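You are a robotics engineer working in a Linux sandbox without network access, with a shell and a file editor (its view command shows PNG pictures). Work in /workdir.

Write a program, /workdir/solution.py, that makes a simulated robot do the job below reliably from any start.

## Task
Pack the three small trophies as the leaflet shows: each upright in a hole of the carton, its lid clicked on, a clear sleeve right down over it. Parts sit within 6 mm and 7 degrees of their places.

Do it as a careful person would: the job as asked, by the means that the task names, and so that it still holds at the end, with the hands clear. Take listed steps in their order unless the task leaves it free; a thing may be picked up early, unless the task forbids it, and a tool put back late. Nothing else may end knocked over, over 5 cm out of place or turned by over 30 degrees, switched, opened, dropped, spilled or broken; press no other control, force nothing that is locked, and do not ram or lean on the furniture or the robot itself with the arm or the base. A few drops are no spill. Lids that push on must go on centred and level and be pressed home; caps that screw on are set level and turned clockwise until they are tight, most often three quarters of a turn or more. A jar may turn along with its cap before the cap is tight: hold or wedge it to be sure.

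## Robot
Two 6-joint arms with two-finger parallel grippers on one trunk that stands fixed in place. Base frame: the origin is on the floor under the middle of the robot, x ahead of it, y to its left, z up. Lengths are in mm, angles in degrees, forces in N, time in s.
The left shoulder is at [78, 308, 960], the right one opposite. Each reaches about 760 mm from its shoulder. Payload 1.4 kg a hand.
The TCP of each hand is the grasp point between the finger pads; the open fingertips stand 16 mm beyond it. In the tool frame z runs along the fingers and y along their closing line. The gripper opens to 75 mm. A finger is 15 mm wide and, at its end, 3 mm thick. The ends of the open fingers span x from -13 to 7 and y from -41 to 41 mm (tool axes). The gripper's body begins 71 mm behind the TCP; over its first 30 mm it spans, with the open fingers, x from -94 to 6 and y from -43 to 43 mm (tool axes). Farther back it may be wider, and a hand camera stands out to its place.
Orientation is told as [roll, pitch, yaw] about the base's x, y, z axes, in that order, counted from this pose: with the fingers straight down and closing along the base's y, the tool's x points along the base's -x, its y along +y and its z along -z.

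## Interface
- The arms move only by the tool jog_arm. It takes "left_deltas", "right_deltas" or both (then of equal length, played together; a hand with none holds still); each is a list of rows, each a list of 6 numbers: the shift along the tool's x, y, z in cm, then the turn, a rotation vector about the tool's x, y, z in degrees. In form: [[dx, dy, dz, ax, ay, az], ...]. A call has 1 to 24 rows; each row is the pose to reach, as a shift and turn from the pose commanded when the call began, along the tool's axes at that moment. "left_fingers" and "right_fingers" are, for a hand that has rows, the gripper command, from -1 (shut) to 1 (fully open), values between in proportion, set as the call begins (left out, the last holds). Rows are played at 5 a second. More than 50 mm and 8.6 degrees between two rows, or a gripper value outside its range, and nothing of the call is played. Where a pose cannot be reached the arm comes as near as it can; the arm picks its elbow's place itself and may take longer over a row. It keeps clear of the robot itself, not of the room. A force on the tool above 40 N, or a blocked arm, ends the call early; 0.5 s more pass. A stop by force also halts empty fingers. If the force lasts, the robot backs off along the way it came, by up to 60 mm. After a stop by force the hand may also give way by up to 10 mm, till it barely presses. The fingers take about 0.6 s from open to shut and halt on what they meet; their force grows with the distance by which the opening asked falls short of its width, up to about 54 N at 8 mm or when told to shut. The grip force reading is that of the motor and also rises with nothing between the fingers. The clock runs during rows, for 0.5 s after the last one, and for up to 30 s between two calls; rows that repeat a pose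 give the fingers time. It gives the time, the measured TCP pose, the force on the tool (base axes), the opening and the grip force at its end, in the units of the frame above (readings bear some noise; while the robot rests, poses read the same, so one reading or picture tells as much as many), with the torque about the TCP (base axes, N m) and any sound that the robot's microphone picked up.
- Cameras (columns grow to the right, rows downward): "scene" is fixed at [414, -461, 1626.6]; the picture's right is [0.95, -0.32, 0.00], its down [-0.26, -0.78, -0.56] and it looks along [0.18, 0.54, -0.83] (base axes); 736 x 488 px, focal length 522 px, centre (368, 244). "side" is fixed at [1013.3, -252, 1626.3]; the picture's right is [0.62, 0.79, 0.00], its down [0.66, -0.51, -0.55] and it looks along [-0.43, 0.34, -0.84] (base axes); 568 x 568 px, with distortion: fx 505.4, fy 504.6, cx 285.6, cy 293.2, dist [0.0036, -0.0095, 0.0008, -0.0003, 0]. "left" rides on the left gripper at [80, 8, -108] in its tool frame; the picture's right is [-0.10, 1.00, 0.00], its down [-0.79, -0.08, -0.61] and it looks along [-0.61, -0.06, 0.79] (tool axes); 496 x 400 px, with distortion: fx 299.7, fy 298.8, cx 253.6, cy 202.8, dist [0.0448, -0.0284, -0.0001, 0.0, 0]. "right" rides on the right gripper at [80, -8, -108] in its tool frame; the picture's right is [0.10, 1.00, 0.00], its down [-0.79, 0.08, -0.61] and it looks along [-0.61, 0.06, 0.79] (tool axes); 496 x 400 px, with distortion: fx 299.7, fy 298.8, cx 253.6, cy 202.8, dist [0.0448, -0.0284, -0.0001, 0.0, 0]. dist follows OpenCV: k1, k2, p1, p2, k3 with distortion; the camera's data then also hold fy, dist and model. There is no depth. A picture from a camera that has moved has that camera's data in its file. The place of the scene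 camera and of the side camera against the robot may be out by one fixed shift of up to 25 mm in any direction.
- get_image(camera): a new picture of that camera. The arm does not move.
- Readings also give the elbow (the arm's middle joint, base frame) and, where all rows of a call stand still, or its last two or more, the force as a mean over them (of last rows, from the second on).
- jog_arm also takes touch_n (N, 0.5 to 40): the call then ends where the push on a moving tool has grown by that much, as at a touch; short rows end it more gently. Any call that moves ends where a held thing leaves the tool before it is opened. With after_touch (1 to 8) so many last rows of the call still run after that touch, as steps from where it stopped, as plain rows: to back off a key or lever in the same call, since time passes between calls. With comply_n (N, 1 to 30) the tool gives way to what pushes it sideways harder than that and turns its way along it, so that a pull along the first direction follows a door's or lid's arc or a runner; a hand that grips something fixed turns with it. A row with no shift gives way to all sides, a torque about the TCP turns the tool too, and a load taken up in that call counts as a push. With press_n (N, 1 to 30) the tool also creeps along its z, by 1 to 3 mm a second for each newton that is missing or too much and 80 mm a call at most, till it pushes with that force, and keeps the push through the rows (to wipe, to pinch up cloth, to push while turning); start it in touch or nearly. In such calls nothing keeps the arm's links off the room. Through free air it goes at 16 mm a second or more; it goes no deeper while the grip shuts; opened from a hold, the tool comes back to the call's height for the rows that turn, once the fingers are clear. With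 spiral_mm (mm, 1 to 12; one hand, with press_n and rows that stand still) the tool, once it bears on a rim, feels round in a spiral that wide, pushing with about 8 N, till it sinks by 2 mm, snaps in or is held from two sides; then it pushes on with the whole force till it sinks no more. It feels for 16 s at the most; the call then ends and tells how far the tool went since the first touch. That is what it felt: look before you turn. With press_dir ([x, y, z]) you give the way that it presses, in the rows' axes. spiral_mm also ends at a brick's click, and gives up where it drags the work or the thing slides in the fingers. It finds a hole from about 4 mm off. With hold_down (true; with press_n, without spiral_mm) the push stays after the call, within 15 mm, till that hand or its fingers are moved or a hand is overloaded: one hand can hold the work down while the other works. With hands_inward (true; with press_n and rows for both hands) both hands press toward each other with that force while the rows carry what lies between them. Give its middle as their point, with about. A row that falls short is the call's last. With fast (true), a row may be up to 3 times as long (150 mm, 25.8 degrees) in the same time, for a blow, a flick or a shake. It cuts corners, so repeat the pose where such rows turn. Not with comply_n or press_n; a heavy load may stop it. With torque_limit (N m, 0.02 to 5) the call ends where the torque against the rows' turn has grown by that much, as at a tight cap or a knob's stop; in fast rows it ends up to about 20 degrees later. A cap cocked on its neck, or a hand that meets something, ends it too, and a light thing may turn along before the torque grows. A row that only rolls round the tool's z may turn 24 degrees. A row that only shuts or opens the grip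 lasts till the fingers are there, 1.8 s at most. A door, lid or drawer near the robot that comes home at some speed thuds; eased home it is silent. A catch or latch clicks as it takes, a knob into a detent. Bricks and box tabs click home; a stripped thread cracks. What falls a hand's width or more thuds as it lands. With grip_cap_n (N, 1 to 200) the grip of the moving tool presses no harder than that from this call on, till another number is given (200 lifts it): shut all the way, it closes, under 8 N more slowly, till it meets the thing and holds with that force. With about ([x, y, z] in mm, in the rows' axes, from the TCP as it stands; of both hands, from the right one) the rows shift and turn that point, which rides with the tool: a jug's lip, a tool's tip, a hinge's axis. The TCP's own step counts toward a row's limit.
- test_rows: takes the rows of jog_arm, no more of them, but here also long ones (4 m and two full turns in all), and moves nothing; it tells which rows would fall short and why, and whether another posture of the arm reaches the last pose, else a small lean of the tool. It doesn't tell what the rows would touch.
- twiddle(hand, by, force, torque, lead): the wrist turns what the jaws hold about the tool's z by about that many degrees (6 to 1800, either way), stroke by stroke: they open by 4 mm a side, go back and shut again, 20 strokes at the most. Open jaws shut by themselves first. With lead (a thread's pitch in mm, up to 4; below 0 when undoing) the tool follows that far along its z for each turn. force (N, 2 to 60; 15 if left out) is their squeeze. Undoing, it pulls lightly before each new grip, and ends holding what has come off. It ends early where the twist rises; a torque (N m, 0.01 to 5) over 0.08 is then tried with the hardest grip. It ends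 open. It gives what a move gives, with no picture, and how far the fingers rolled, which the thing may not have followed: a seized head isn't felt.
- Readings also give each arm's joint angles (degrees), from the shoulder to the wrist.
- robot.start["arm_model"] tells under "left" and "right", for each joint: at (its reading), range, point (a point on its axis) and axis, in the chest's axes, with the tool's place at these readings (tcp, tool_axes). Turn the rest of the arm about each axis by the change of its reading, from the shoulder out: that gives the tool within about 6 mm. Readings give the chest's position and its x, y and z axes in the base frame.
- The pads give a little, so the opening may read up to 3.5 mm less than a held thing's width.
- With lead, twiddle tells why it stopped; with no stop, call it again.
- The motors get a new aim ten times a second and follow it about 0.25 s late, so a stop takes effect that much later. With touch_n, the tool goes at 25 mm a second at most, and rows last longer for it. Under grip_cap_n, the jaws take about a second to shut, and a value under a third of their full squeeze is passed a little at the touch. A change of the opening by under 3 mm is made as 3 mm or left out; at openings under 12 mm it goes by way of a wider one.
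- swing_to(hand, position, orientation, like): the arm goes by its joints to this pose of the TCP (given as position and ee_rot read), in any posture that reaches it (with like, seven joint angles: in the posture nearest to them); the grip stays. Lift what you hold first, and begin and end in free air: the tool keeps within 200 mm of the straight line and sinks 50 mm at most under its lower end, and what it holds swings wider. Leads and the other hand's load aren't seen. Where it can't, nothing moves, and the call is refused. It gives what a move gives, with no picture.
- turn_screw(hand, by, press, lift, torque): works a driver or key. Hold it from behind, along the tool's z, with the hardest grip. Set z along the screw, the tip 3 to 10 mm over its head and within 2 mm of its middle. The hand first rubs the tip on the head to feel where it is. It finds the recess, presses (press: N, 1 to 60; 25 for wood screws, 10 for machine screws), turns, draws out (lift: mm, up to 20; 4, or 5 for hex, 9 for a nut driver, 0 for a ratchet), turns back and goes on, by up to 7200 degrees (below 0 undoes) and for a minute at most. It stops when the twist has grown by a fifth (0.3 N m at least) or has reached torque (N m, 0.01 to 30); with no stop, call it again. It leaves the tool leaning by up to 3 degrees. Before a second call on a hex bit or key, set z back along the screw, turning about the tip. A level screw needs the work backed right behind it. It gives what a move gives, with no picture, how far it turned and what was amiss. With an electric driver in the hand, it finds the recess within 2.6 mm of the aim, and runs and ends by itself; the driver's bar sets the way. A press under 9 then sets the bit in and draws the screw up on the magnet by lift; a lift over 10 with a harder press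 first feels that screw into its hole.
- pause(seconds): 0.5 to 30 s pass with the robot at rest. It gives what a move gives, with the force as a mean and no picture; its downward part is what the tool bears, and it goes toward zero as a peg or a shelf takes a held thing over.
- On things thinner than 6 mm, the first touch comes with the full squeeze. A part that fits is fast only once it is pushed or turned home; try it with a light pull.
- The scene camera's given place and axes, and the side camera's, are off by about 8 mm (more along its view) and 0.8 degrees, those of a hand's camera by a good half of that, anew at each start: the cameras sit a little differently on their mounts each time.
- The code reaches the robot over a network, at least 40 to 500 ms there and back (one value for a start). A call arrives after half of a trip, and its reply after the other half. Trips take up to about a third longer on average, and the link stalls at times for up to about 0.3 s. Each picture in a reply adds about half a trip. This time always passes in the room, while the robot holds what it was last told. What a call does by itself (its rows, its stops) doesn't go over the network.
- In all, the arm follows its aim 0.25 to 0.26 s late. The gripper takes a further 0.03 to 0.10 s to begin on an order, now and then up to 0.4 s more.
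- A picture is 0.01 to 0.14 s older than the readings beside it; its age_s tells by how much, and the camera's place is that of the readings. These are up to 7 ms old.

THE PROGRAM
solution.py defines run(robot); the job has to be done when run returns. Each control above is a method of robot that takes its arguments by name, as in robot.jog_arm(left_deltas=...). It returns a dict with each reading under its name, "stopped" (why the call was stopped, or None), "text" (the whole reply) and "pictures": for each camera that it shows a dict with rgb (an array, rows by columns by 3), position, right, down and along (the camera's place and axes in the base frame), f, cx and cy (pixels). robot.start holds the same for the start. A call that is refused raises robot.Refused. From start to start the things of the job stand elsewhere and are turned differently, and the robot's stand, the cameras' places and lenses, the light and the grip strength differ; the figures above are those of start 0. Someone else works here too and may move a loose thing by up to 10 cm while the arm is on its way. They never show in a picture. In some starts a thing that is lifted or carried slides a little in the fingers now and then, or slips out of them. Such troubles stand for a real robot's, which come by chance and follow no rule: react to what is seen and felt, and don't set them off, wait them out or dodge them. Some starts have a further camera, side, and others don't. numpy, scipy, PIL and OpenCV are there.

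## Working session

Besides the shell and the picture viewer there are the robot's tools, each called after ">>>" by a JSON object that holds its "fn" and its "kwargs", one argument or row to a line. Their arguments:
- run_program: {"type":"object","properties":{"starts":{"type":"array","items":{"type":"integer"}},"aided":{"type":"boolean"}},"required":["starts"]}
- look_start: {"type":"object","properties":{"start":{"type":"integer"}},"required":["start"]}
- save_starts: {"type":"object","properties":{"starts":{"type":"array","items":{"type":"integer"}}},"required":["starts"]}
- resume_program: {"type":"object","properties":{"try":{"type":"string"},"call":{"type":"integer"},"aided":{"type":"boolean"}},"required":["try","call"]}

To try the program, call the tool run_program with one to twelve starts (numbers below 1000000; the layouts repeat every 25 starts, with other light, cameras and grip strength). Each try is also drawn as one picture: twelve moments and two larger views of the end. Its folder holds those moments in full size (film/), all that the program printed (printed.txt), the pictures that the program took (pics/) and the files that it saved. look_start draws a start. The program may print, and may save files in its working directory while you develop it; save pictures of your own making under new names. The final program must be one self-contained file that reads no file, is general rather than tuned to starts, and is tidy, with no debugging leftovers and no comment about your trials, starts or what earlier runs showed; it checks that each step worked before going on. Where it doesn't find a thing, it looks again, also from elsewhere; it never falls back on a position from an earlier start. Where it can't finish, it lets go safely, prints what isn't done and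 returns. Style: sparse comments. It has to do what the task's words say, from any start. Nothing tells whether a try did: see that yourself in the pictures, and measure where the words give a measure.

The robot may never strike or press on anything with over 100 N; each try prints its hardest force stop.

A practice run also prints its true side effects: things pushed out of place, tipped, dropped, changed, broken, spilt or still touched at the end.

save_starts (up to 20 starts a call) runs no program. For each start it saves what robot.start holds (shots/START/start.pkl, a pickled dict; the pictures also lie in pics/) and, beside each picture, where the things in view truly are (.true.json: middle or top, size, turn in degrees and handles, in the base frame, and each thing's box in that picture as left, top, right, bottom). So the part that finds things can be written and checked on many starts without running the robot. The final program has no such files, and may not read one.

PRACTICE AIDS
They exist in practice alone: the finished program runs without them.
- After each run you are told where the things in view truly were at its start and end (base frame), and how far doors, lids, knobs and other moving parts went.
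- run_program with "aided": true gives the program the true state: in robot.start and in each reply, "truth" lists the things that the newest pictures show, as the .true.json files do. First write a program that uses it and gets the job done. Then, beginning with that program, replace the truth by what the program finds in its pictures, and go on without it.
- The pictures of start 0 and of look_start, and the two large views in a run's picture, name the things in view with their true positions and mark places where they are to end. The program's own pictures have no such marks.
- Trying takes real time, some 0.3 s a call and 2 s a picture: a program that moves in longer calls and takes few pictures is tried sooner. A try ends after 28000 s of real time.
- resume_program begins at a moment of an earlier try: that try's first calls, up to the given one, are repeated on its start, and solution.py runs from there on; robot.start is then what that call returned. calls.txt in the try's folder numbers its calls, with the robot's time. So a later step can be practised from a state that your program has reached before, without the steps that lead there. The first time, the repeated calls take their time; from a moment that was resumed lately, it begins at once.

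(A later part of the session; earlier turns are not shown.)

```bash
cd /workdir && wc -l src/*.py && cat src/a_geom.py src/b_arm.py
```

```text
  158 src/a_geom.py
  216 src/b_arm.py
  236 src/c_calib.py
  253 src/d_see.py
  185 src/e_plan.py
  152 src/f_look.py
  242 src/g_job.py
 1442 total
"""Packs three small trophies: each upright in a hole of the carton, its lid clicked on, a sleeve over it.

Lengths are in mm and angles in degrees. Poses are 4x4 matrices, often stacked. A part's own frame
has its origin in the middle of its foot and z along its axis.
"""
import contextlib
import functools
import itertools

import cv2
import numpy as np
from numpy.linalg import inv, norm
from scipy import linalg, ndimage, sparse
from scipy.sparse.csgraph import connected_components
from scipy.spatial.transform import Rotation

CELL_PITCH, CELL_HALF, CELL_FLOOR, CARTON_TOP, HOLE_FLOOR = 81.0, 38.8, 25.2, 35.0, 4.5
TROPHY_HEIGHT, LID_PLUG, SLEEVE_HEIGHT, SLEEVE_RADIUS = 149.0, 6.0, 160.0, 36.5
HOLE_MOUTH, HOLE_RADIUS = 22.0, 10.0
TRAY_FLOOR, CRATE_FLOOR = 4.0, 8.0
UP = np.array([0.0, 0.0, 1.0])
CELLS = np.outer([-1, 0, 1], [CELL_PITCH, 0, 0])

# Turned parts as stacks of cones: (lower height, its radius, upper height, its radius).
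SHAPES = {
    "trophy": [(0, 8.5, 27, 8.5), (27, 9, 65, 22), (65, 22, 112, 29), (112, 18.5, 149, 21.6)],
    "lid": [(0, 17, 4, 17), (4, 24, 8, 24), (8, 20, 18, 8), (18, 7, 37, 7)],
    "sleeve": [(0, SLEEVE_RADIUS, SLEEVE_HEIGHT, SLEEVE_RADIUS)],
}
# A finger along the tool's z: its thickness, and how far it extends along the tool's -x.
FINGER_Z = np.array([-71.0, -55, -45, -30, -14, 0, 17])
FINGER_THICK = np.array([24.0, 24, 20.5, 14, 7, 4, 2.5])
FINGER_BACK = np.array([90.0, 80, 54, 36, 24, 15, 8])
OPEN = 75.0
CHANCE_MATCH = {"crate": 0.5, "carton": 0.22, "trophy": 0.16, "lid": 0.16, "sleeve": 0.15}


class Trouble(Exception):
    """A step did not work out."""


class NoWay(Trouble):
    """An arm has no free way to its goal."""


# ---------------------------------------------------------------- geometry

def pose(rotation=np.eye(3), position=(0, 0, 0)):
    rotation, position = np.asarray(rotation), np.asarray(position)
    out = np.zeros(np.broadcast_shapes(rotation.shape[:-2], position.shape[:-1]) + (4, 4))
    out[..., :3, :3], out[..., :3, 3], out[..., 3, 3] = rotation, position, 1
    return out


def vec(*parts):
    return np.stack(np.broadcast_arrays(*parts), -1).astype(float)


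def unit(v):
    return v / (norm(v, axis=-1, keepdims=True) + 1e-12)


def shift(x=0.0, y=0.0, z=0.0):
    return pose(position=vec(x, y, z))


def turn(axis, angle):
    angle = np.radians(angle)
    i, j = {"x": (1, 2), "y": (2, 0), "z": (0, 1)}[axis]
    out = np.tile(np.eye(4), np.shape(angle) + (1, 1))
    out[..., i, i] = out[..., j, j] = np.cos(angle)
    out[..., j, i], out[..., i, j] = np.sin(angle), -np.sin(angle)
    return out


def from_step(step):
    return pose(Rotation.from_rotvec(step[..., 3:], degrees=True).as_matrix(), step[..., :3])


def to_step(frame):
    return np.concatenate([frame[..., :3, 3], Rotation.from_matrix(frame[..., :3, :3]).as_rotvec(degrees=True)], -1)


def place(frame, points):
    return points @ np.swapaxes(frame[..., :3, :3], -1, -2) + frame[..., None, :3, 3]


def along(frame, height):
    return frame[..., :3, 3] + height * frame[..., :3, 2]


def lean(frame):
    return np.degrees(np.arccos(np.clip(frame[..., 2, 2], -1, 1)))


def heading(v):
    return np.degrees(np.arctan2(v[..., 1], v[..., 0]))


def moved_onto(frame, goal):
    """The frame brought onto the goal's origin and axis by the least turn."""
    hinge = np.cross(frame[:3, 2], goal[:3, 2])
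    swing = Rotation.from_rotvec(unit(hinge) * np.arctan2(norm(hinge), frame[:3, 2] @ goal[:3, 2]))
    return pose(swing.as_matrix() @ frame[:3, :3], goal[:3, 3])


def grid(*axes):
    return [a.ravel() for a in np.meshgrid(*axes, indexing="ij")]


def outside(*excess):
    """Signed distance to a solid, from the distances beyond its mutually square faces."""
    return np.sqrt(sum(np.maximum(e, 0) ** 2 for e in excess)) + np.minimum(np.maximum.reduce(excess), 0)


def hand_distance(points, gap):
    x, y, z = points[..., 0], np.abs(points[..., 1]), points[..., 2]
    thick, back = np.interp(z, FINGER_Z, FINGER_THICK), np.interp(z, FINGER_Z, FINGER_BACK)
    return np.minimum.reduce([
        outside(np.maximum(x - 7, 0.75 * (-back - x)), np.maximum(gap / 2 - y, y - gap / 2 - thick), np.abs(z + 27) - 44),
        outside(np.abs(x + 44) - 50, y - 43, np.abs(z + 75) - 11),
        outside(np.hypot(x + 44, y) - 30, np.abs(z + 140) - 56),
        outside(np.abs(x) - 94, y - 14, np.abs(z + 117) - 8),
        norm(vec(x - 87, np.maximum(y - 9, 0), z + 117), axis=-1) - 18])


class Thing:
    def __init__(self, kind, frame):
        self.kind, self.frame = kind, frame
        self.cell, self.match, self.seen = None, 0.0, 0

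    def distance(self, points):
        x, y, z = np.moveaxis(place(inv(self.frame), points), -1, 0)
        if self.kind == "carton":
            return outside(np.abs(x) - 123, np.abs(y) - 42, z - CARTON_TOP)
        if self.kind == "crate":
            edge = np.maximum(np.abs(x) - 150, np.abs(y) - 115)
            return np.minimum(outside(np.maximum(edge, -edge - np.interp(z, [0, 60], [27, 16])), z - 60), outside(edge, z - CRATE_FLOOR))
        radius = np.hypot(x, y)
        return np.minimum.reduce([outside(radius - np.interp(z, [z0, z1], [r0, r1]), np.maximum(z0 - z, z - z1))
                                  for z0, r0, z1, r1 in SHAPES[self.kind]])

    def skin(self):
        rings = [(z, np.interp(z, [z0, z1], [r0, r1])) for z0, r0, z1, r1 in SHAPES[self.kind]
                 for z in np.linspace(z0, z1, 2 + int((z1 - z0) / 40))]
        a = np.radians(np.arange(0, 360, 45))
        return np.vstack([vec(r * np.cos(a), r * np.sin(a), z) for z, r in rings])

    @property
    def evidence(self):
        """How far its last match with the pictures exceeds chance; from 1 on, it counts as seen."""
        return (self.match - CHANCE_MATCH[self.kind]) * min(self.seen / 6, np.sqrt(self.seen))

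    @property
    def middle(self):
        return along(self.frame, SHAPES[self.kind][-1][2] / 2 if self.kind in SHAPES else 30)


# ---------------------------------------------------------------- arms

class Arm:
    """One arm. `motor` holds the angles that it reads, `q` the angles that its links truly have."""

    HOME = np.array([0, 8, 94, 78, 90, 0.0])
    BASE_PITCH = -0.9
    MASSES = np.array([0, 1.47, 0.98, 0.47, 0.4, 0.7])
    SAG = np.array([0, 0.055, 0.025, 0.42, 0.4, 0])
    PLAY_UNDER_LOAD = np.array([0, 0.2, 0.05, 0.11, 0.11, 0])
    PLAY_IN_MOTION = np.array([0.13, 0.02, 0, 0.01, 0.03, 0.05])
    STIFFNESS = np.array([80, 80, 80, 10, 10, 10])
    FRICTION_LAG = np.array([0.13, 0.3, 0.2, 0.2, 0.2, 0.15])

    def __init__(self, robot, side):
        self.robot, self.side = robot, side
        self.sign = 1 if side == "right" else -1
        model, joints = robot.start["arm_model"][side], [0, 1, 3, 4, 5, 6]
        self.limits = np.array(model["range"])[joints]
        self.base = self.nominal_base = shift(*model["point"][0][:2], round(robot.start["chest position"][2]))
        self.offsets, self.mount_error, self.base_error, self.slack = np.zeros((4, 6))
        self.motor = self.held = self.hold = None
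        self.read(robot.start)
        self.aim = self.motor.copy()
        self.nominal_mount = inv(self.forward(self.motor)) @ camera_frame(robot.start["pictures"][side])

    def correct(self, errors):
        self.offsets, self.mount_error, self.base_error = errors.reshape(3, 6).copy()
        self.base = self.nominal_base
        read = self.forward(self.HOME)
        self.base = self.nominal_base @ turn("y", self.BASE_PITCH)
        # The readings are about right for the place of the tool in the home posture, though not for its turn.
        drift = (self.forward(self.HOME + self.droop(self.HOME) + self.offsets) - read)[:3, 3]
        self.base = shift(*-drift) @ self.base @ from_step(self.base_error)

    def links(self, q):
        q = np.moveaxis(q, -1, 0)
        hip = self.base @ turn("z", self.sign * q[0])
        upper = hip @ shift(20) @ turn("y", q[1])
        fore = upper @ shift(z=264) @ turn("y", q[2] - 90)
        wrist = fore @ shift(245, 0, 60) @ turn("y", q[3] - 90)
        knuckle = wrist @ shift(z=-74.1) @ turn("x", self.sign * (90 - q[4]))
        return hip, upper, fore, wrist, knuckle, knuckle @ turn("z", -self.sign * q[5]) @ turn("y", 180)

    def forward(self, q):
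        return self.links(q)[-1] @ shift(44, 0, 166.3)

    def inverse(self, tool):
        tool = inv(self.base) @ tool
        centre = (tool @ shift(-44, 0, -166.3))[..., :3, 3]
        yaw = heading(centre)
        m = turn("z", -yaw) @ tool @ turn("y", 180)
        pitch = np.arctan2(m[..., 0, 2], m[..., 2, 2])
        out = np.hypot(centre[..., 0], centre[..., 1]) - 20 + 74.1 * np.sin(pitch)
        up = centre[..., 2] + 74.1 * np.cos(pitch)
        upper, fore = 264.0, np.hypot(245, 60)
        bend = np.arccos(np.clip((out ** 2 + up ** 2 - upper ** 2 - fore ** 2) / (2 * upper * fore), -1, 1))
        shoulder = np.arctan2(out, up) - np.arctan2(fore * np.sin(bend), upper + fore * np.cos(bend))
        elbow = bend + np.arctan2(60, 245)
        return np.degrees(vec(np.radians(self.sign * yaw), shoulder, elbow, pitch + np.pi - shoulder - elbow,
                              np.pi / 2 + self.sign * np.arcsin(np.clip(m[..., 1, 2], -1, 1)),
                              -self.sign * np.arctan2(m[..., 1, 0], m[..., 1, 1])))

    def room(self, q):
        """Degrees left to the nearest joint stop, stretched elbow or folded wrist."""
        low = np.maximum(self.limits[:, 0] + self.offsets + 3, [-80, -50, 27, -90, 20, -180])
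        high = np.minimum(self.limits[:, 1] + self.offsets - 3, [95, 180, 165, 180, 160, 180])
        return np.minimum(q - low, high - q).min(-1)

    def axes(self, q):
        links = self.links(q)
        ways = [(2, self.sign), (1, 1), (1, 1), (1, 1), (0, -self.sign), (2, self.sign)]
        return np.array([f[:3, k] * s for f, (k, s) in zip(links, ways)]), np.array([f[:3, 3] for f in links])

    def droop(self, q):
        axes, at = self.axes(q)
        centres = [at[0], (at[1] + at[2]) / 2, (at[2] + at[3]) / 2, (at[3] + at[4]) / 2, at[4], along(self.links(q)[-1], 76)]
        weights = vec(0, 0, -9.81e-3 * self.MASSES)
        load = np.array([axes[i] @ np.cross(centres[i:] - at[i], weights[i:]).sum(0) for i in range(6)])
        return self.SAG * load + self.PLAY_UNDER_LOAD * np.tanh(load / 0.05)

    def read(self, reply):
        rotation = Rotation.from_euler("xyz", reply[self.side + "_ee_rot"], degrees=True).as_matrix()
        self.gap, self.force = reply[self.side + "_finger_gap"], np.array(reply[self.side + "_contact_force"])
        self.note(pose(rotation, reply[self.side + "_position"]) @ turn("y", 180))

    def note(self, tool):
        motor = self.inverse(tool)
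        if self.motor is not None:
            self.slack = np.clip(self.slack + (motor - self.motor) / 0.13, -1, 1)
        self.motor = motor
        self.bent = motor + self.droop(motor) - self.PLAY_IN_MOTION * self.slack
        if self.held:
            self.held.frame = self.tool @ self.hold

    @property
    def q(self):
        return self.bent + self.offsets

    @property
    def tool(self):
        return self.forward(self.q)

    @property
    def mount(self):
        return self.nominal_mount @ from_step(self.mount_error)

    def take(self, thing):
        self.held, self.hold = thing, inv(self.tool) @ thing.frame

    def hand_balls(self, gap):
        balls = [(x, s * (gap / 2 + y), z, 1) for z, thick, back in zip(FINGER_Z, FINGER_THICK, FINGER_BACK)
                 for s in (-1, 1) for x, y in ((6, 1), (6, thick - 1), (1 - back, 1), (-back / 2, thick - 1))]
        balls += [(x, y, -76, 12) for x in (-82, -44, -6) for y in (-31, 0, 31)]
        balls += [(-44, 0, z, 31) for z in (-105, -135, -166)] + [(-82, 0, -100, 15)]
        return np.array(balls + [(x, -self.sign * x / 10, -117, r) for x, r in ((10, 10), (35, 10), (60, 10), (87, 18))])

    def arm_balls(self, q):
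        _, upper, fore, wrist, _, _ = self.links(q)
        centres = [place(upper, vec(0, 0, [130, 200, 264])), place(fore, vec([50, 100, 150, 200, 245], 0, 60)),
                   place(wrist, vec([40, 40, 75], 0, [-20, -74, -74]))]
        return np.concatenate(centres, -2), np.array([45, 45, 55, 45, 38, 38, 38, 45, 40, 38, 36])

    def balls(self, q, gap, load=np.zeros((0, 3))):
        hand = np.vstack([self.hand_balls(gap), np.pad(load, [(0, 0), (0, 1)])])
        centres, radii = self.arm_balls(q)
        return np.concatenate([place(self.forward(q), hand[:, :3]), centres], -2), np.r_[hand[:, 3], radii + 10]

    def distance(self, points, q=None, gap=None):
        q = self.q if q is None else q
        centres, radii = self.arm_balls(q)
        hand = hand_distance(place(inv(self.forward(q)), points), self.gap if gap is None else gap)
        square = (points ** 2).sum(-1)[..., None] - 2 * points @ centres.T + (centres ** 2).sum(-1)
        return np.minimum(hand, (np.sqrt(np.maximum(square, 0)) - radii).min(-1))

    def send(self, aims, gap=None, **options):
        """Plays motor angles as rows; returns the last reply."""
        for first in range(0, len(aims), 24):
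            chunk = np.array(aims[first:first + 24])
            rows = to_step(inv(self.forward(self.aim)) @ self.forward(chunk)) / [10, 10, 10, 1, 1, 1]
            options[self.side + "_deltas"] = rows.round(4).tolist()
            if gap is not None:
                options[self.side + "_fingers"] = float(np.clip(2 * gap / OPEN - 1, -1, 1))
            reply = self.robot.jog_arm(**options)
            self.read(reply)
            self.aim = chunk[-1]
            if "out of reach" in reply["text"]:
                reply["stopped"] = "out of reach"
            if reply["stopped"]:
                self.aim = self.motor.copy()
            if self.held and (self.gap < 6 or "left the tool" in str(reply["stopped"])):
                lost, self.held = self.held, None
                raise Trouble(f"a {lost.kind} slipped from the {self.side} hand")
            if reply["stopped"]:
                break
        return reply

    def follow(self, path, pace=1.0, gap=None):
        """Moves through a list of link angles, straight in joint space."""
        aims, last = [], self.aim
        for before, q in zip([self.q, *path], path):
            aim = q - self.offsets - self.droop(q) + (self.FRICTION_LAG + self.PLAY_IN_MOTION) * np.tanh((q - before) / 0.2)
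            probe = self.forward(np.linspace(last, aim, 9))
            steps = to_step(inv(probe[:-1]) @ probe[1:]) * 8
            size = max(norm(steps[:, :3], axis=1).max() / 40, norm(steps[:, 3:], axis=1).max() / 8, np.abs(aim - last).max() / 10)
            aims += list(np.linspace(last, aim, int(size / pace) + 2)[1:])
            last = aim
        aims.insert(-1, 0.7 * last + 0.3 * ([self.aim] + aims)[-2])
        reply = self.send(aims, gap)
        if reply["stopped"] or np.abs(self.motor - self.aim).max() > 6:
            self.aim = self.motor.copy()
            raise Trouble(f"the {self.side} arm was held up ({reply['stopped']})")

    def line(self, goal, start=None):
        start = self.tool if start is None else start
        step = to_step(inv(start) @ goal)
        count = int(max(norm(step[:3]) / 12, norm(step[3:]) / 4)) + 1
        return self.inverse(start @ from_step(np.linspace(0, 1, count + 1)[1:, None] * step))

    def glide(self, goal, pace=0.4, gap=None):
        path = self.line(goal)
        if self.room(path).min() < -5:
            raise Trouble(f"the {self.side} arm cannot reach")
        self.follow(list(path), pace, gap)

    def settle(self, goal, point=(0, 0, 0), within=1.0, tries=5):
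        """Nudges the aim until a point of the tool rests where the goal has it."""
        target, point = self.inverse(goal), np.array([point], float)
        for _ in range(tries):
            miss = (place(goal, point) - place(self.tool, point))[0]
            if norm(miss * [1, 1, 0.6]) < within and norm(to_step(inv(goal) @ self.tool)[3:]) < 1:
                return
            self.send([self.aim + np.clip(target - self.q, -1, 1)])

    def press(self, point, most):
        """Pushes straight down at a point, harder and harder, till something snaps; then eases off."""
        start, level, trim = self.forward(self.motor), self.motor, np.zeros(6)
        axes, at = self.axes(self.q)
        give = np.degrees((axes * np.cross((point - at) / 1000, -UP)).sum(1) / self.STIFFNESS)

        def push(force):
            nonlocal level, trim
            reply = self.send(list(np.linspace(self.aim, level + (give + trim) * force, 3)[1:]))
            level = self.inverse(shift(z=(self.forward(self.motor) - start)[2, 3]) @ start)
            trim = trim + 0.7 * (level - self.motor) / max(force, 8)
            return bool(reply.get("heard"))

        for force in range(2, most + 1, 2):
            snapped = push(force)
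            if snapped or norm((self.forward(self.motor) - start)[:3, 3] / [4, 4, 14]) > 1:
                break
        for share in (0.6, 0.3, 0.05):
            snapped |= push(share * force)
        return snapped
```

```bash
cd /workdir && cat src/c_calib.py
```

```text
# ---------------------------------------------------------------- pictures and calibration

def camera_frame(picture):
    axes = np.array([picture["right"], picture["down"], picture["along"]]).T
    return pose(Rotation.from_matrix(axes).as_matrix(), picture["position"])


def sample(image, pixels, how=cv2.INTER_LINEAR):
    flat = np.nan_to_num(pixels).reshape(-1, pixels.shape[-2], 2).astype(np.float32)
    return cv2.remap(image, flat, None, how).reshape(pixels.shape[:-1] + image.shape[2:])


def ramp(value, low, high):
    return np.clip((value - low) / (high - low), 0, 1)


GREEN, GOLD, BLUE, BROWN, CLEAR, EDGE = range(6)


class View:
    """An undistorted picture of a hand camera, with the state of both arms as it was taken."""

    def __init__(self, picture, arm, other):
        self.lens = np.array([[picture["f"], 0, picture["cx"] - 0.5], [0, picture.get("fy", picture["f"]), picture["cy"] - 0.5], [0, 0, 1]])
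        raw = np.ascontiguousarray(picture["rgb"], np.uint8)
        self.rgb, self.covered = (cv2.undistort(a, self.lens, np.array(picture.get("dist", np.zeros(5)))) for a in (raw, np.ones_like(raw[..., 0])))
        arm.note(camera_frame(picture) @ inv(arm.nominal_mount))
        self.arm, self.bent, self.gap = arm, arm.bent, arm.gap
        self.other_state = other, other.bent, other.gap
        self.spots = self.cached = None

    @property
    def frame(self):
        return self.arm.forward(self.bent + self.arm.offsets) @ self.arm.mount

    @property
    def other(self):
        arm, bent, gap = self.other_state
        return arm, bent + arm.offsets, gap

    def pixels(self, seen):
        return (seen @ self.lens.T)[..., :2] / np.maximum(seen[..., 2:], 1e-3)

    def project(self, points):
        return self.pixels(place(inv(self.frame), points))

    def rays(self, pixels):
        return unit(vec(pixels[..., 0], pixels[..., 1], 1) @ inv(self.lens).T @ self.frame[:3, :3].T)

    def on_plane(self, pixels, height):
        eye, rays = self.frame[:3, 3], self.rays(pixels)
        return eye + rays * (height - eye[2]) / np.minimum(rays[..., 2:], -1e-3)

    def free(self, margin):
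        """Mask of the pixels that the camera's own hand leaves free."""
        mask = np.zeros(self.rgb.shape[:2], np.uint8)
        mask[1:-1, 1:-1] = 1
        blocks = [vec(*grid([-94, 7], [-62, 62], [-64, -90]))]
        for s, i in itertools.product((-1, 1), range(len(FINGER_Z) - 1)):
            blocks.append(np.vstack([vec([7, 7, -FINGER_BACK[k]], s * (self.gap / 2 + np.array([0, FINGER_THICK[k], 0])), FINGER_Z[k])
                                     for k in (i, i + 1)]))
        for block in blocks:
            corners = self.pixels(place(inv(self.arm.mount), block))
            cv2.fillConvexPoly(mask, cv2.convexHull(corners.round().astype(np.int32)), 0)
        mask[1:] = np.minimum.accumulate(mask[1:], 0)
        return cv2.erode(mask * self.covered, np.ones((2 * margin + 1,) * 2, np.uint8))

    def layers(self):
        """The smoothed picture, how well each pixel matches each colour, and the free mask."""
        if self.cached is None:
            smooth, free = cv2.GaussianBlur(self.rgb.astype(np.float32), (0, 0), 0.7), self.free(2)
            top = smooth.max(2)
            grey = (top - smooth.min(2) < 0.3 * top) & (top > 60) & (top < 240) & (free > 0)
            cast = np.median(smooth[grey] / smooth[grey].mean(1, keepdims=True), 0) if grey.sum() > 2000 else 1
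            r, g, b = np.moveaxis(smooth / cast, -1, 0)
            warm = (np.minimum(r, g) - b) / (top + 15)
            colours = [ramp((g - r - 0.1 * b) / (g + 12), 0.1, 0.3),
                       np.maximum(ramp(warm, 0.2, 0.38) * ramp(r / (g + 1), 0.85, 0.97), ramp(r, 235, 250) * ramp(warm, 0.03, 0.12)),
                       ramp((b - np.maximum(r, g)) / (b + 12), 0.12, 0.35),
                       ramp((r - b) / (r + 12), 0.1, 0.3),
                       cv2.GaussianBlur(np.clip(8 * (b - r) / (b + r + 20), -2, 2), (0, 0), 1)]
            self.cached = smooth, np.dstack(colours).astype(np.float16), free.astype(np.float32)
        return self.cached

    def colour(self, which):
        return self.layers()[1][..., which].astype(np.float32)

    def edges(self):
        """For each pixel a complex number: how clear an edge is there, and twice the heading of its level normal."""
        green = self.layers()[0][..., 1]
        (rows, columns), (down, right) = np.indices(green.shape), np.gradient(green)
        normal = vec(right, down, -right * columns - down * rows) @ (self.lens @ self.frame[:3, :3].T @ [1, 1j, 0])
        steep = right ** 2 + down ** 2
        return steep / (steep + (1 + 0.01 * green) ** 2) * normal ** 2 / (np.abs(normal) ** 2 + 1e-9)

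    def features(self):
        if self.spots is None:
            sift = cv2.SIFT_create(900, contrastThreshold=0.012, enable_precise_upscale=True)
            points, marks = sift.detectAndCompute(cv2.cvtColor(self.rgb, cv2.COLOR_RGB2GRAY), self.free(8))
            keep = [i for i, p in enumerate(points) if p.size < 9]
            self.spots = np.array([points[i].pt for i in keep]).reshape(-1, 2)
            self.marks = np.sqrt(marks[keep] / marks[keep].sum(1, keepdims=True)) if keep else np.zeros((0, 128))
        return self.spots, self.marks


class Calibration:
    """Finds joint offsets and camera mounts that make the hand cameras' pictures agree with each other."""

    SPREAD = np.tile([0.5, 1, 1, 5, 5, 5, 6, 6, 10, 0.6, 0.6, 0.6, 5, 8, 5, 0.2, 0.2, 0.01], 2)
    # The outer edge of a finger as its camera sees it: height along the tool's z, thickness.
    FINGER_EDGE = np.array([[12, 2.3], [-13, 6.9], [-44, 20.1], [-54, 23.45]])

    def __init__(self, arms):
        self.arms, self.views, self.matches, self.finger_edges = arms, [], [], {}

    def add(self, view):
        spots, marks = view.features()
        if len(spots) < 10:
            return
        starts = np.cumsum([0] + [len(v.spots) for v in self.views])
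        rays, eye, mine = view.rays(spots), view.frame[:3, 3], np.arange(len(spots))
        for start, earlier in zip(starts, self.views):
            base = eye - earlier.frame[:3, 3]
            likeness = marks @ earlier.marks.T
            theirs = likeness.argmax(1)
            best, good = likeness[mine, theirs], likeness.argmax(0)[theirs] == mine
            likeness[mine, theirs] = 0
            good &= 1 - best < 0.55 * (1 - likeness.max(1))
            good &= np.abs((unit(np.cross(base, rays)) * earlier.rays(earlier.spots[theirs])).sum(1)) < 0.2
            if good.sum() >= 6 and norm(base) > 15:
                self.matches.append(np.c_[starts[-1] + mine[good], start + theirs[good]])
        self.views.append(view)

    def measure_fingers(self, arm, views):
        """Places the camera on its hand by the open fingers, which stand out in the mean of many pictures."""
        mean = cv2.GaussianBlur(np.mean([v.rgb.max(2) for v in views], 0).astype(np.float32), (0, 0), 0.7)
        edge = np.vstack([np.linspace(a, b, 12)[1:-1] for a, b in zip(self.FINGER_EDGE, self.FINGER_EDGE[1:])])
        slope = np.repeat(np.diff(self.FINGER_EDGE, axis=0), 10, 0)
        half, pixels = views[0].gap / 2, views[0].pixels
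        points = np.vstack([vec(7, s * (half + edge[:, 1]), edge[:, 0]) for s in (-1, 1)] + [vec(7, [-half - 0.5, half + 0.5] * 3, 13.8)])
        tangents = unit(np.vstack([vec(0, slope[:, 1], s * slope[:, 0]) for s in (-1, 1)] + [vec(0, np.ones(6), 0)]))

        def outline(error):
            to_camera = inv(arm.nominal_mount @ from_step(error))
            at = pixels(place(to_camera, points))
            return at, unit(pixels(place(to_camera, points + tangents)) - at)[..., ::-1] * [1, -1]

        errors = vec(*grid(np.arange(-14, 14.1, 1), np.arange(-14, 14.1, 1), np.arange(-24, 24.1, 2)), 0, 0, 0)
        at, normals = outline(errors)
        error = errors[np.tanh((sample(mean, at + 3 * normals) - sample(mean, at - 3 * normals)) / 40).sum(1).argmax()]
        for reach in (5, 2.5):
            at, normals = outline(error)
            steps = np.arange(-reach, reach + 0.01, 0.1)
            lines = at[:, None] + normals[:, None] * steps[:, None]
            rise = sample(mean, lines + normals[:, None], cv2.INTER_CUBIC) - sample(mean, lines - normals[:, None], cv2.INTER_CUBIC)
            found = at + normals * steps[rise.argmax(1), None]

            def misses(error, found=found, normals=normals):
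                return ((outline(error)[0] - found) * normals).sum(-1)

            for _ in range(4):
                miss = misses(error)
                slopes = (misses(error + 1e-3 * np.eye(6)[:3]) - miss).T * 1e3
                weights = 1 / (1 + (3 * miss / reach) ** 2)
                error = error - np.r_[np.linalg.solve(slopes.T * weights @ slopes, slopes.T * weights @ miss), 0, 0, 0]
        if np.median(np.abs(misses(error))) < 0.8:
            arm.mount_error, self.finger_edges[arm] = error, misses

    def solve(self, new_views, gates):
        """Bundle adjustment; `gates` are the shrinking pixel errors up to which a match counts."""
        for view in new_views:
            self.add(view)
        if not self.matches:
            raise Trouble("the hand cameras' pictures have nothing in common")
        matches = np.vstack(self.matches)
        owner = np.repeat(np.arange(len(self.views)), [len(v.spots) for v in self.views])
        seen = np.vstack([(v.spots - v.lens[:2, 2]) / np.diag(v.lens)[:2] for v in self.views])
        bent, side = np.array([v.bent for v in self.views]), np.array([self.arms.index(v.arm) for v in self.views])
        x = np.concatenate([np.r_[arm.offsets, arm.mount_error, arm.base_error] for arm in self.arms])

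        def cameras(x):
            out = np.zeros((len(bent), 4, 4))
            for k, (arm, own) in enumerate(zip(self.arms, x.reshape(2, -1))):
                arm.correct(own)
                out[side == k] = arm.forward(bent[side == k] + arm.offsets) @ arm.mount
            return out

        for gate in gates:
            frames = cameras(x)[owner]
            rays, eyes = unit(np.einsum("nij,nj->ni", frames[:, :3, :3], vec(*seen.T, 1))), frames[:, :3, 3]
            first, second = (np.cross(eyes[matches[:, 0]] - eyes[matches[:, 1]], rays[m]) for m in matches.T)
            off = 300 * (first * rays[matches[:, 1]]).sum(1) / np.sqrt((first ** 2 + second ** 2).sum(1))
            good = matches[np.abs(off) < gate]
            if len(good) < 30:
                raise Trouble("the hand cameras' pictures do not agree")
            if gate > 4:
                used, track = good.ravel(), np.repeat(np.arange(len(good)), 2)
            else:
                labels = connected_components(sparse.coo_matrix((np.ones(len(good)), good.T), (len(seen),) * 2), directed=False)[1]
                used = np.unique(good)
                track = np.unique(labels[used], return_inverse=True)[1]
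            gather = sparse.csr_matrix((np.ones(len(used)), (track, np.arange(len(used)))))

            def per_track(square, right):
                square, right = ((gather @ a.reshape(len(used), -1)).reshape(-1, *a.shape[1:]) for a in (square, right))
                return np.linalg.solve(square + 1e-9 * np.eye(3), right)[track]

            def reproject(x):
                frames = cameras(x)[owner[used]]
                local = np.einsum("nji,nj->ni", frames[:, :3, :3], points - frames[:, :3, 3])
                return 300 * (local[:, :2] / local[:, 2:] - seen[used]), local

            across, pull = np.eye(3) - rays[used, :, None] * rays[used, None, :], np.ones((len(used), 1, 1))
            for _ in range(4):
                points = per_track(across * pull, across @ eyes[used, :, None] * pull)[..., 0]
                miss, local = reproject(x)
                trust = (local[:, 2] > 80) * (local[:, 2] < 4000) / (1 + (miss ** 2).sum(1) / (gate / 3) ** 2)
                pull = (trust * (300 / np.maximum(local[:, 2], 80)) ** 2 + 1e-6)[:, None, None]
            by_point = np.concatenate([np.tile(np.eye(2), (len(used), 1, 1)), -(local[:, :2] / local[:, 2:])[..., None]], -1)
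            by_point = 300 / local[:, 2, None, None] * by_point @ frames[used, :3, :3].transpose(0, 2, 1)
            system = np.stack([(reproject(x + e)[0] - miss) * 1e3 for e in 1e-3 * np.eye(len(x))] + [miss], -1)
            by_point, system = (a * np.sqrt(trust)[:, None, None] for a in (by_point, system))
            flipped = by_point.transpose(0, 2, 1)
            rows = [(system - by_point @ per_track(flipped @ by_point, flipped @ system)).reshape(-1, len(x) + 1), np.c_[np.eye(len(x)), x] / self.SPREAD[:, None]]
            for arm, misses in self.finger_edges.items():
                own = 18 * self.arms.index(arm) + np.arange(6, 12)
                edge = misses(x[own])
                block = np.zeros((len(edge), len(x) + 1))
                block[:, own], block[:, -1] = (misses(x[own] + 1e-3 * np.eye(6)) - edge).T * 1e3, edge
                rows.append(block / np.sqrt(1 + edge ** 2)[:, None])
            rows = np.vstack(rows)
            x -= np.linalg.solve(rows[:, :-1].T @ rows[:, :-1], rows[:, :-1].T @ rows[:, -1])
        cameras(x)
        return np.median(norm(miss, axis=1)), trust.sum()
```

```bash
cd /workdir && cat src/d_see.py
```

```text
# ---------------------------------------------------------------- finding things

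# What is seen of the turned parts: lower height, its radius, upper height, its radius, colour.
SURFACES = {
    "trophy": [(0, 8, 3, 8, GOLD), (3, 6.5, 23, 6.5, GOLD), (23, 8, 60, 17, None), (60, 17, 108, 20, None), (108, 18, 149, 21.2, GREEN)],
    "lid": [(0, 18, 4, 18, None), (4, 24, 8.5, 24, GOLD), (8.5, 19.5, 11.5, 19.5, GOLD), (11.5, 14.5, 14.5, 14.5, GOLD),
            (14.5, 9, 17.5, 9, GOLD), (17.5, 4, 21, 4, None), (21, 7, 33.5, 7, GOLD), (33.5, 6.5, 37.5, 2, GOLD)],
    "sleeve": [(0, 34.6, 160, 34.6, CLEAR)],
}
SQUARE = np.array([(1, 0, 0), (0, 1, 0), (-1, 0, 0), (0, -1, 0)], float)


def radial(angles):
    return vec(np.cos(np.radians(angles)), np.sin(np.radians(angles)), 0)


def edge(points, tangents, outward, colour):
    return np.hstack([*np.broadcast_arrays(points, tangents, outward), np.full((len(points), 1), colour)])


def ring(centre, radius, colour):
    out = radial(np.linspace(0, 360, int(8 + 1.3 * radius), endpoint=False))
    return edge(centre + radius * out, np.cross(UP, out), out, colour)


def side_of(centre, half, out, colour, spacing, inset, side=1):
    way = np.cross(UP, out)
    reach = np.abs(way) @ half - inset
    return edge(centre + half * out + way * np.linspace(-reach, reach, int(2 * reach / spacing))[:, None], way, side * out, colour)


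def outline(kind, eye):
    """The edges of a thing that show from an eye: points, their normals square to the line of sight, colours."""
    edges = []
    if kind == "crate":
        edges = [side_of(52 * UP, vec(142, 107, 0), out, BLUE, 10, 30) for out in SQUARE]
    elif kind == "carton":
        for out in SQUARE:
            half = vec(123, 42, 0)
            edges.append(side_of(UP * CARTON_TOP * (out @ (eye - half * out) < 0), half, out, BROWN, 12, 5))
            for cell in CELLS:
                behind = out @ (eye - cell) > CELL_HALF
                edges.append(side_of(cell + UP * (CARTON_TOP if behind else CELL_FLOOR), vec(CELL_HALF, CELL_HALF, 0), out, BROWN, 9, 8, -1))
        edges += [ring(cell + HOLE_MOUTH * UP, HOLE_RADIUS, BROWN) for cell in CELLS]
    else:
        for z0, r0, z1, r1, colour in (s for s in SURFACES[kind] if s[4] is not None):
            slope = (r1 - r0) / (z1 - z0)
            spread = np.degrees(np.arccos(np.clip((r0 + slope * (eye[2] - z0)) / norm(eye[:2]), -1, 1)))
            heights = np.linspace(0, z1 - z0, 2 + int(2 * (z1 - z0 - 2) ** 0.5))[1:-1, None]
            for out in radial(heading(eye) + np.array([-spread, spread])):
                edges.append(edge(r0 * out + z0 * UP + heights * (UP + slope * out), UP + slope * out, out, colour))
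            edges += [ring(z0 * UP, r0, colour), ring(z1 * UP, r1, colour)]
    points, tangents, outward, colours = np.split(np.vstack(edges), [3, 6, 9], 1)
    sight, colours = unit(points - eye), colours[:, 0].astype(int)
    normals = unit(np.cross(tangents, sight))
    normals *= np.sign((normals * outward).sum(1, keepdims=True))
    if kind == "crate":
        points, shown = points + 8 * normals, normals[:, 2] > -0.3
    elif kind == "carton":
        top = points + sight * ((CARTON_TOP - points[:, 2]) / np.minimum(sight[:, 2], -1e-3))[:, None]
        top[:, 0] -= CELL_PITCH * np.round(points[:, 0] / CELL_PITCH)
        shown = (np.abs(points[:, :2]) > [122, 41]).any(1) | (np.abs(top[:, :2]).max(1) < CELL_HALF + 0.1)
    else:
        profile = np.array([s[:4] for s in SURFACES[kind]], float).reshape(-1, 2)
        rays = (points + 0.3 * normals)[:, None] + sight[:, None] * np.arange(-60, 61, 1.5)[:, None]
        inside = norm(rays[..., :2], axis=-1) < np.interp(rays[..., 2], *profile.T, -1, -1)
        near_rim = (points[:, 2] == profile[-1, 0]) & (eye[2] > profile[-1, 0] + 15) & (kind != "lid") & inside.any(1)
        colours[near_rim] = EDGE
        shown = ~inside.any(1) | near_rim
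    return points[shown], normals[shown], colours[shown]


def edge_candidates(view, points, normals, colours, reach):
    """The best few edges across each outline point: their offsets along its normal, and how well they suit it."""
    smooth = view.layers()[0]
    offsets = np.arange(-reach, reach + 0.01, 0.2 if reach < 6 else 0.4)
    lines = view.project(points[:, None] + normals[:, None] * offsets[:, None])
    across = unit(lines[:, -1] - lines[:, 0])[:, None]
    sideways = across[..., ::-1] * [1, -1]
    inner, outer = (sum(sample(smooth, lines + s * across + t * sideways) for t in (-1.5, 0, 1.5)) / 3 for s in (-0.75, 0.75))
    step = ndimage.gaussian_filter1d(norm(outer - inner, axis=-1), 1.2)
    suits = np.full(step.shape, 0.7)
    for colour in set(colours) - {EDGE}:
        own, layer = colours == colour, view.colour(colour)
        depths = (-2, -5) if colour == GREEN else (-2.2,)
        within = np.max([sample(layer, lines[own] + d * across[own]) for d in depths], 0)
        suits[own] = np.clip((0.6 if colour == CLEAR else 0.2) + 1.5 * (within - sample(layer, lines[own] + 2.2 * across[own])), 0.05, 1)
    merit = suits * step ** 2 / (step ** 2 + (5 + 0.02 * (inner + outer).mean(-1)) ** 2) * sample(view.layers()[2], lines)
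    merit[:, 1:-1] *= (step[:, 1:-1] > step[:, :-2]) & (step[:, 1:-1] >= step[:, 2:])
    best = 1 + np.argsort(-merit[:, 1:-1], 1)[:, :4]
    return offsets[best], np.take_along_axis(merit, best, 1)


def hidden(eye, points, things, arm, q, gap):
    """Which points lie behind one of the things or an arm."""
    rays = points[..., None, :] + (eye - points)[..., None, :] * np.linspace(0.12, 0.97, 26)[:, None] ** 2
    blocked = arm.distance(rays, q, gap) < 4
    for thing in things:
        near = norm(rays - thing.middle, axis=-1) < (85 if thing.kind in SHAPES else 200)
        if thing.kind != "sleeve" and near.any():
            blocked[near] |= thing.distance(rays[near]) < 0.5
    return blocked.any(-1)


def in_sight(thing, view, others):
    """The part of a thing's outline that a view shows, in the base frame."""
    eye = view.frame[:3, 3]
    points, normals, colours = outline(thing.kind, place(inv(thing.frame), eye)[0])
    points, normals = place(thing.frame, points), normals @ thing.frame[:3, :3].T
    shown = sample(view.layers()[2], view.project(points)) > 0.99
    if shown.any():
        shown[shown] = ~hidden(eye, points[shown], [t for t in others if t is not thing], *view.other)
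    return points[shown], normals[shown], colours[shown]


def roam(thing, views, prior, others):
    """Draws frames round the expected one and closes in on those that have the thing's colours just within its outline."""
    expected, pivot, spread = prior
    tests = []
    for view in views:
        points, normals, colours = in_sight(thing, view, others)
        for colour in set(colours) - {EDGE}:
            own = colours == colour
            spots = np.vstack([points[own] + depth * normals[own] for depth in (-5, -1.5, 1.5, 5)])
            tests.append((view, view.colour(colour) * view.layers()[2], spots, np.repeat([1, 1, -1, -1], own.sum())))
    if not tests:
        return
    draw, mean, scatter = np.random.default_rng(0), np.zeros(6), np.diag(np.square(spread))
    for count in (500, 300, 200, 150, 100):
        steps = draw.multivariate_normal(mean, scatter, count)
        moves = pivot @ from_step(steps) @ inv(pivot)
        score = sum(sample(layer, view.pixels(place(inv(view.frame) @ moves, spots))) @ signs for view, layer, spots, signs in tests)
        best = steps[np.argsort(((steps / spread) ** 2).sum(1) - score)[:15]]
        mean, scatter = best[:4].mean(0), np.cov(best.T) + np.diag(np.square(spread)) / 400
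    thing.frame = pivot @ from_step(mean) @ inv(pivot) @ expected


def fit(things, views, priors, others, reach, starts=1):
    """Moves things till their outlines lie on edges of the pictures, and rates each match.

    A prior is the expected frame, a pivot frame and the spread of the shift and turn about that pivot.
    Every view but the first may be off by a small shift of its own.
    """
    spread = np.concatenate([p[2] for p in priors] + [np.full(3, 0.01)] + [np.full(3, 1.2)] * (len(views) - 1))
    state, rows = np.zeros(len(spread)), []
    for k, (thing, (expected, pivot, _)) in enumerate(zip(things, priors)):
        state[6 * k:6 * k + 6] = to_step(inv(pivot) @ thing.frame @ inv(expected) @ pivot)
        centre = (thing.frame @ inv(expected) @ pivot)[:3, 3]
        thing.match = thing.seen = 0
        for j, view in enumerate(views):
            points, normals, colours = in_sight(thing, view, others)
            if len(points) > 5:
                slopes = np.zeros((len(points), len(spread)))
                slopes[:, 6 * k:6 * k + 6] = np.hstack([normals @ pivot[:3, :3], np.radians(np.cross(points - centre, normals)) @ pivot[:3, :3]])
                slopes[:, 6 * len(things) + 3 * j:][:, :3] = normals
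                noise = np.hypot(0.4, norm(points - view.frame[:3, 3], axis=1) / 400)
                rows.append((slopes, noise, np.full(len(points), k), *edge_candidates(view, points, normals, colours, reach)))
    if not rows:
        return
    slopes, noise, owner, offsets, merits = (np.concatenate(column) for column in zip(*rows))
    guesses = np.random.default_rng(0).normal(size=(starts, len(spread))) * spread
    guesses *= np.minimum(1, np.linspace(0, 0.7 * reach, starts) / np.sqrt(np.mean((guesses @ slopes.T) ** 2, 1)))[:, None]
    stray, share = 0.15, 0.3
    for blur in reach * np.array([0.2, 0.2, 0.14, 0.1, 0.07, 0.05, 0.03, 0, 0, 0]):
        variance = noise ** 2 + blur ** 2
        likely = merits * np.exp(-(offsets - (guesses @ slopes.T)[..., None]) ** 2 / (2 * variance[:, None]))
        weights = share * likely / ((stray + likely.sum(-1)) * variance)[..., None]
        system = slopes.T * weights.sum(-1)[:, None] @ slopes + np.diag(spread ** -2)
        guesses = np.linalg.solve(system, ((weights * offsets).sum(-1) @ slopes - state / spread ** 2)[..., None])[..., 0]
    best = (share * np.log(stray + likely.max(-1)).sum(1) - (((state + guesses) / spread) ** 2).sum(1) / 2).argmax()
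    for k, (thing, (expected, pivot, _)) in enumerate(zip(things, priors)):
        thing.frame = pivot @ from_step((state + guesses[best])[6 * k:6 * k + 6]) @ inv(pivot) @ expected
        normals, hits = slopes[owner == k, 6 * k:6 * k + 3], likely[best, owner == k].max(-1)
        # The match is that of the direction in which the outline fits worst.
        met = normals.T * hits @ normals + 8 * np.eye(3) * hits.sum() / (len(hits) + 20)
        thing.seen, thing.match = len(hits), linalg.eigvalsh(met, normals.T @ normals + 8 * np.eye(3))[0]


def probes(kind):
    """Groups of points at which a colour speaks for a thing (positive weight) or against it."""
    round_ = radial(np.arange(0, 360, 12))
    across = (round_ @ [1, -1j, 0]) ** 2
    if kind == "crate":
        rim = np.vstack([side_of(52 * UP, vec(138, 103, 0), out, BLUE, 30, 20)[:, :3] for out in SQUARE])
        return [(rim, BLUE, 1), (rim * [1.2, 1.26, 1], BLUE, -1)]
    if kind == "carton":
        walls = np.vstack([vec(*grid(np.linspace(-110, 110, 8), [-40.5, 40.5]), 30), vec(*grid(np.linspace(-121.5, 121.5, 4), [-25, 0, 25]), 30)])
        return [(walls, BROWN, 1), ((CELLS[:, None] + 24 * round_[::5] + 30 * UP).reshape(-1, 3), BROWN, -1)]
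    if kind == "trophy":
        heights, widths = np.array([2, 12, 24, 38, 52, 66, 80, 100]), np.array([4, 3, 4, 8, 13, 16, 18, 17])
        return [(vec(0, *grid([-12, 0, 12], [110, 128, 145])), GREEN, 0.7), (vec(0, [-30, -30, -10, 10, 30, 30], [120, 145, 160, 160, 145, 120]), GREEN, -0.4),
                *[(vec(0, s * widths, heights), BROWN, 0.3) for s in (-1, 0, 1)], *[(vec(0, s * (widths + 17), heights), BROWN, -0.3) for s in (-1, 1)]]
    if kind == "lid":
        return [(14 * round_[::2] + 10 * UP, GOLD, 0.7), (36 * round_[::2] + 10 * UP, GOLD, -0.7), (23 * round_ + 5 * UP, EDGE, across)]
    return [(33.5 * round_ + z * UP, EDGE, across) for z in (1, 55, 105, SLEEVE_HEIGHT - 2)]


def search(kind, views, stances, others, count, corner, extent):
    """The likeliest frames of a thing within an area, given the heights and turns that it may rest in."""
    cell = 3.0
    size = tuple(int(e / cell) for e in extent)
    height, width = views[0].rgb.shape[:2]
    pixels, weights = vec(np.arange(4, width, 8), np.arange(4, height, 8)[:, None]), {}
    for view in views:
        steepness = np.maximum(-view.rays(pixels)[..., 2], 0)
        ground = view.on_plane(pixels[steepness > 0.4], corner[2, 3] + 25)
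        steepness[steepness > 0.4] *= ~hidden(view.frame[:3, 3], ground, others, *view.other)
        weights[view] = view.layers()[2] * cv2.resize(np.float32(ramp(steepness, 0.3, 1) ** 2), (width, height))

    @functools.cache
    def layer(view, colour):
        values = view.edges() if colour == EDGE else view.colour(colour)
        return cv2.blur(np.float32(vec(values.real, values.imag, 1)), (3, 3)) * weights[view][..., None]

    @functools.cache
    def plan(colour, level):
        total, floor = 0, corner @ shift(z=level)
        for view in views:
            warp = view.lens @ (inv(view.frame) @ floor)[:3, [0, 1, 3]] * [cell, cell, 1]
            above = view.frame[2, 3] > floor[2, 3] + 30
            total += cv2.warpPerspective(layer(view, colour), warp, size, flags=cv2.INTER_LINEAR | cv2.WARP_INVERSE_MAP) * above
        return (total[..., 0] + 1j * total[..., 1]) / (total[..., 2] + (0.5 if colour == EDGE else 0.1))

    sectors = 12 if kind == "trophy" else 1
    best, which = np.zeros((sectors, *size[::-1]), np.float32), np.zeros((sectors, *size[::-1]), int)
    for i, stance in enumerate(stances):
        score, sector = 0, i * sectors // len(stances)
        for points, colour, weight in probes(kind):
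            turned = np.exp(-2j * np.radians(heading((corner @ stance)[:3, 0]))) if colour == EDGE else 1
            shares = np.full(len(points), turned * weight / len(points), np.complex64)
            for (x, y, z), share in zip(np.round(place(stance, points) / [cell, cell, 5]).astype(int), shares):
                score += np.roll((share * plan(colour, 5 * z)).real, (-y, -x), (0, 1))
        which[sector, score > best[sector]] = i
        best[sector] = np.maximum(best[sector], score)
    peaks = np.argwhere((best == ndimage.maximum_filter(best, (3, 13, 13), mode="wrap")) & (best > 0.1))
    return [corner @ shift(cell * x, cell * y) @ stances[which[k, y, x]] for k, y, x in sorted(peaks, key=lambda p: -best[tuple(p)])[:count]]


def resting(thing, slide, rise=1.5):
    """The prior of a thing that may have slid about on what it rests on."""
    tilt = 2.0 if thing.kind == "trophy" or lean(thing.frame) > 20 else 0.5
    return thing.frame, shift(*thing.middle if lean(thing.frame) > 20 else thing.frame[:3, 3]), [slide, slide, rise, tilt, tilt, slide / 2]


def gripped(arm, slack=0.6):
    """The prior of a held thing, which may have slid and swung between the pads."""
    return arm.held.frame, arm.tool @ shift(z=6), [4, slack, 4, 1.5, 6, 1.5]


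def locate(thing, views, prior, others, reach=8):
    roam(thing, views, prior, others)
    fit([thing], views, [prior], others, reach, 20)
    fit([thing], views, [prior], others, 4)
```

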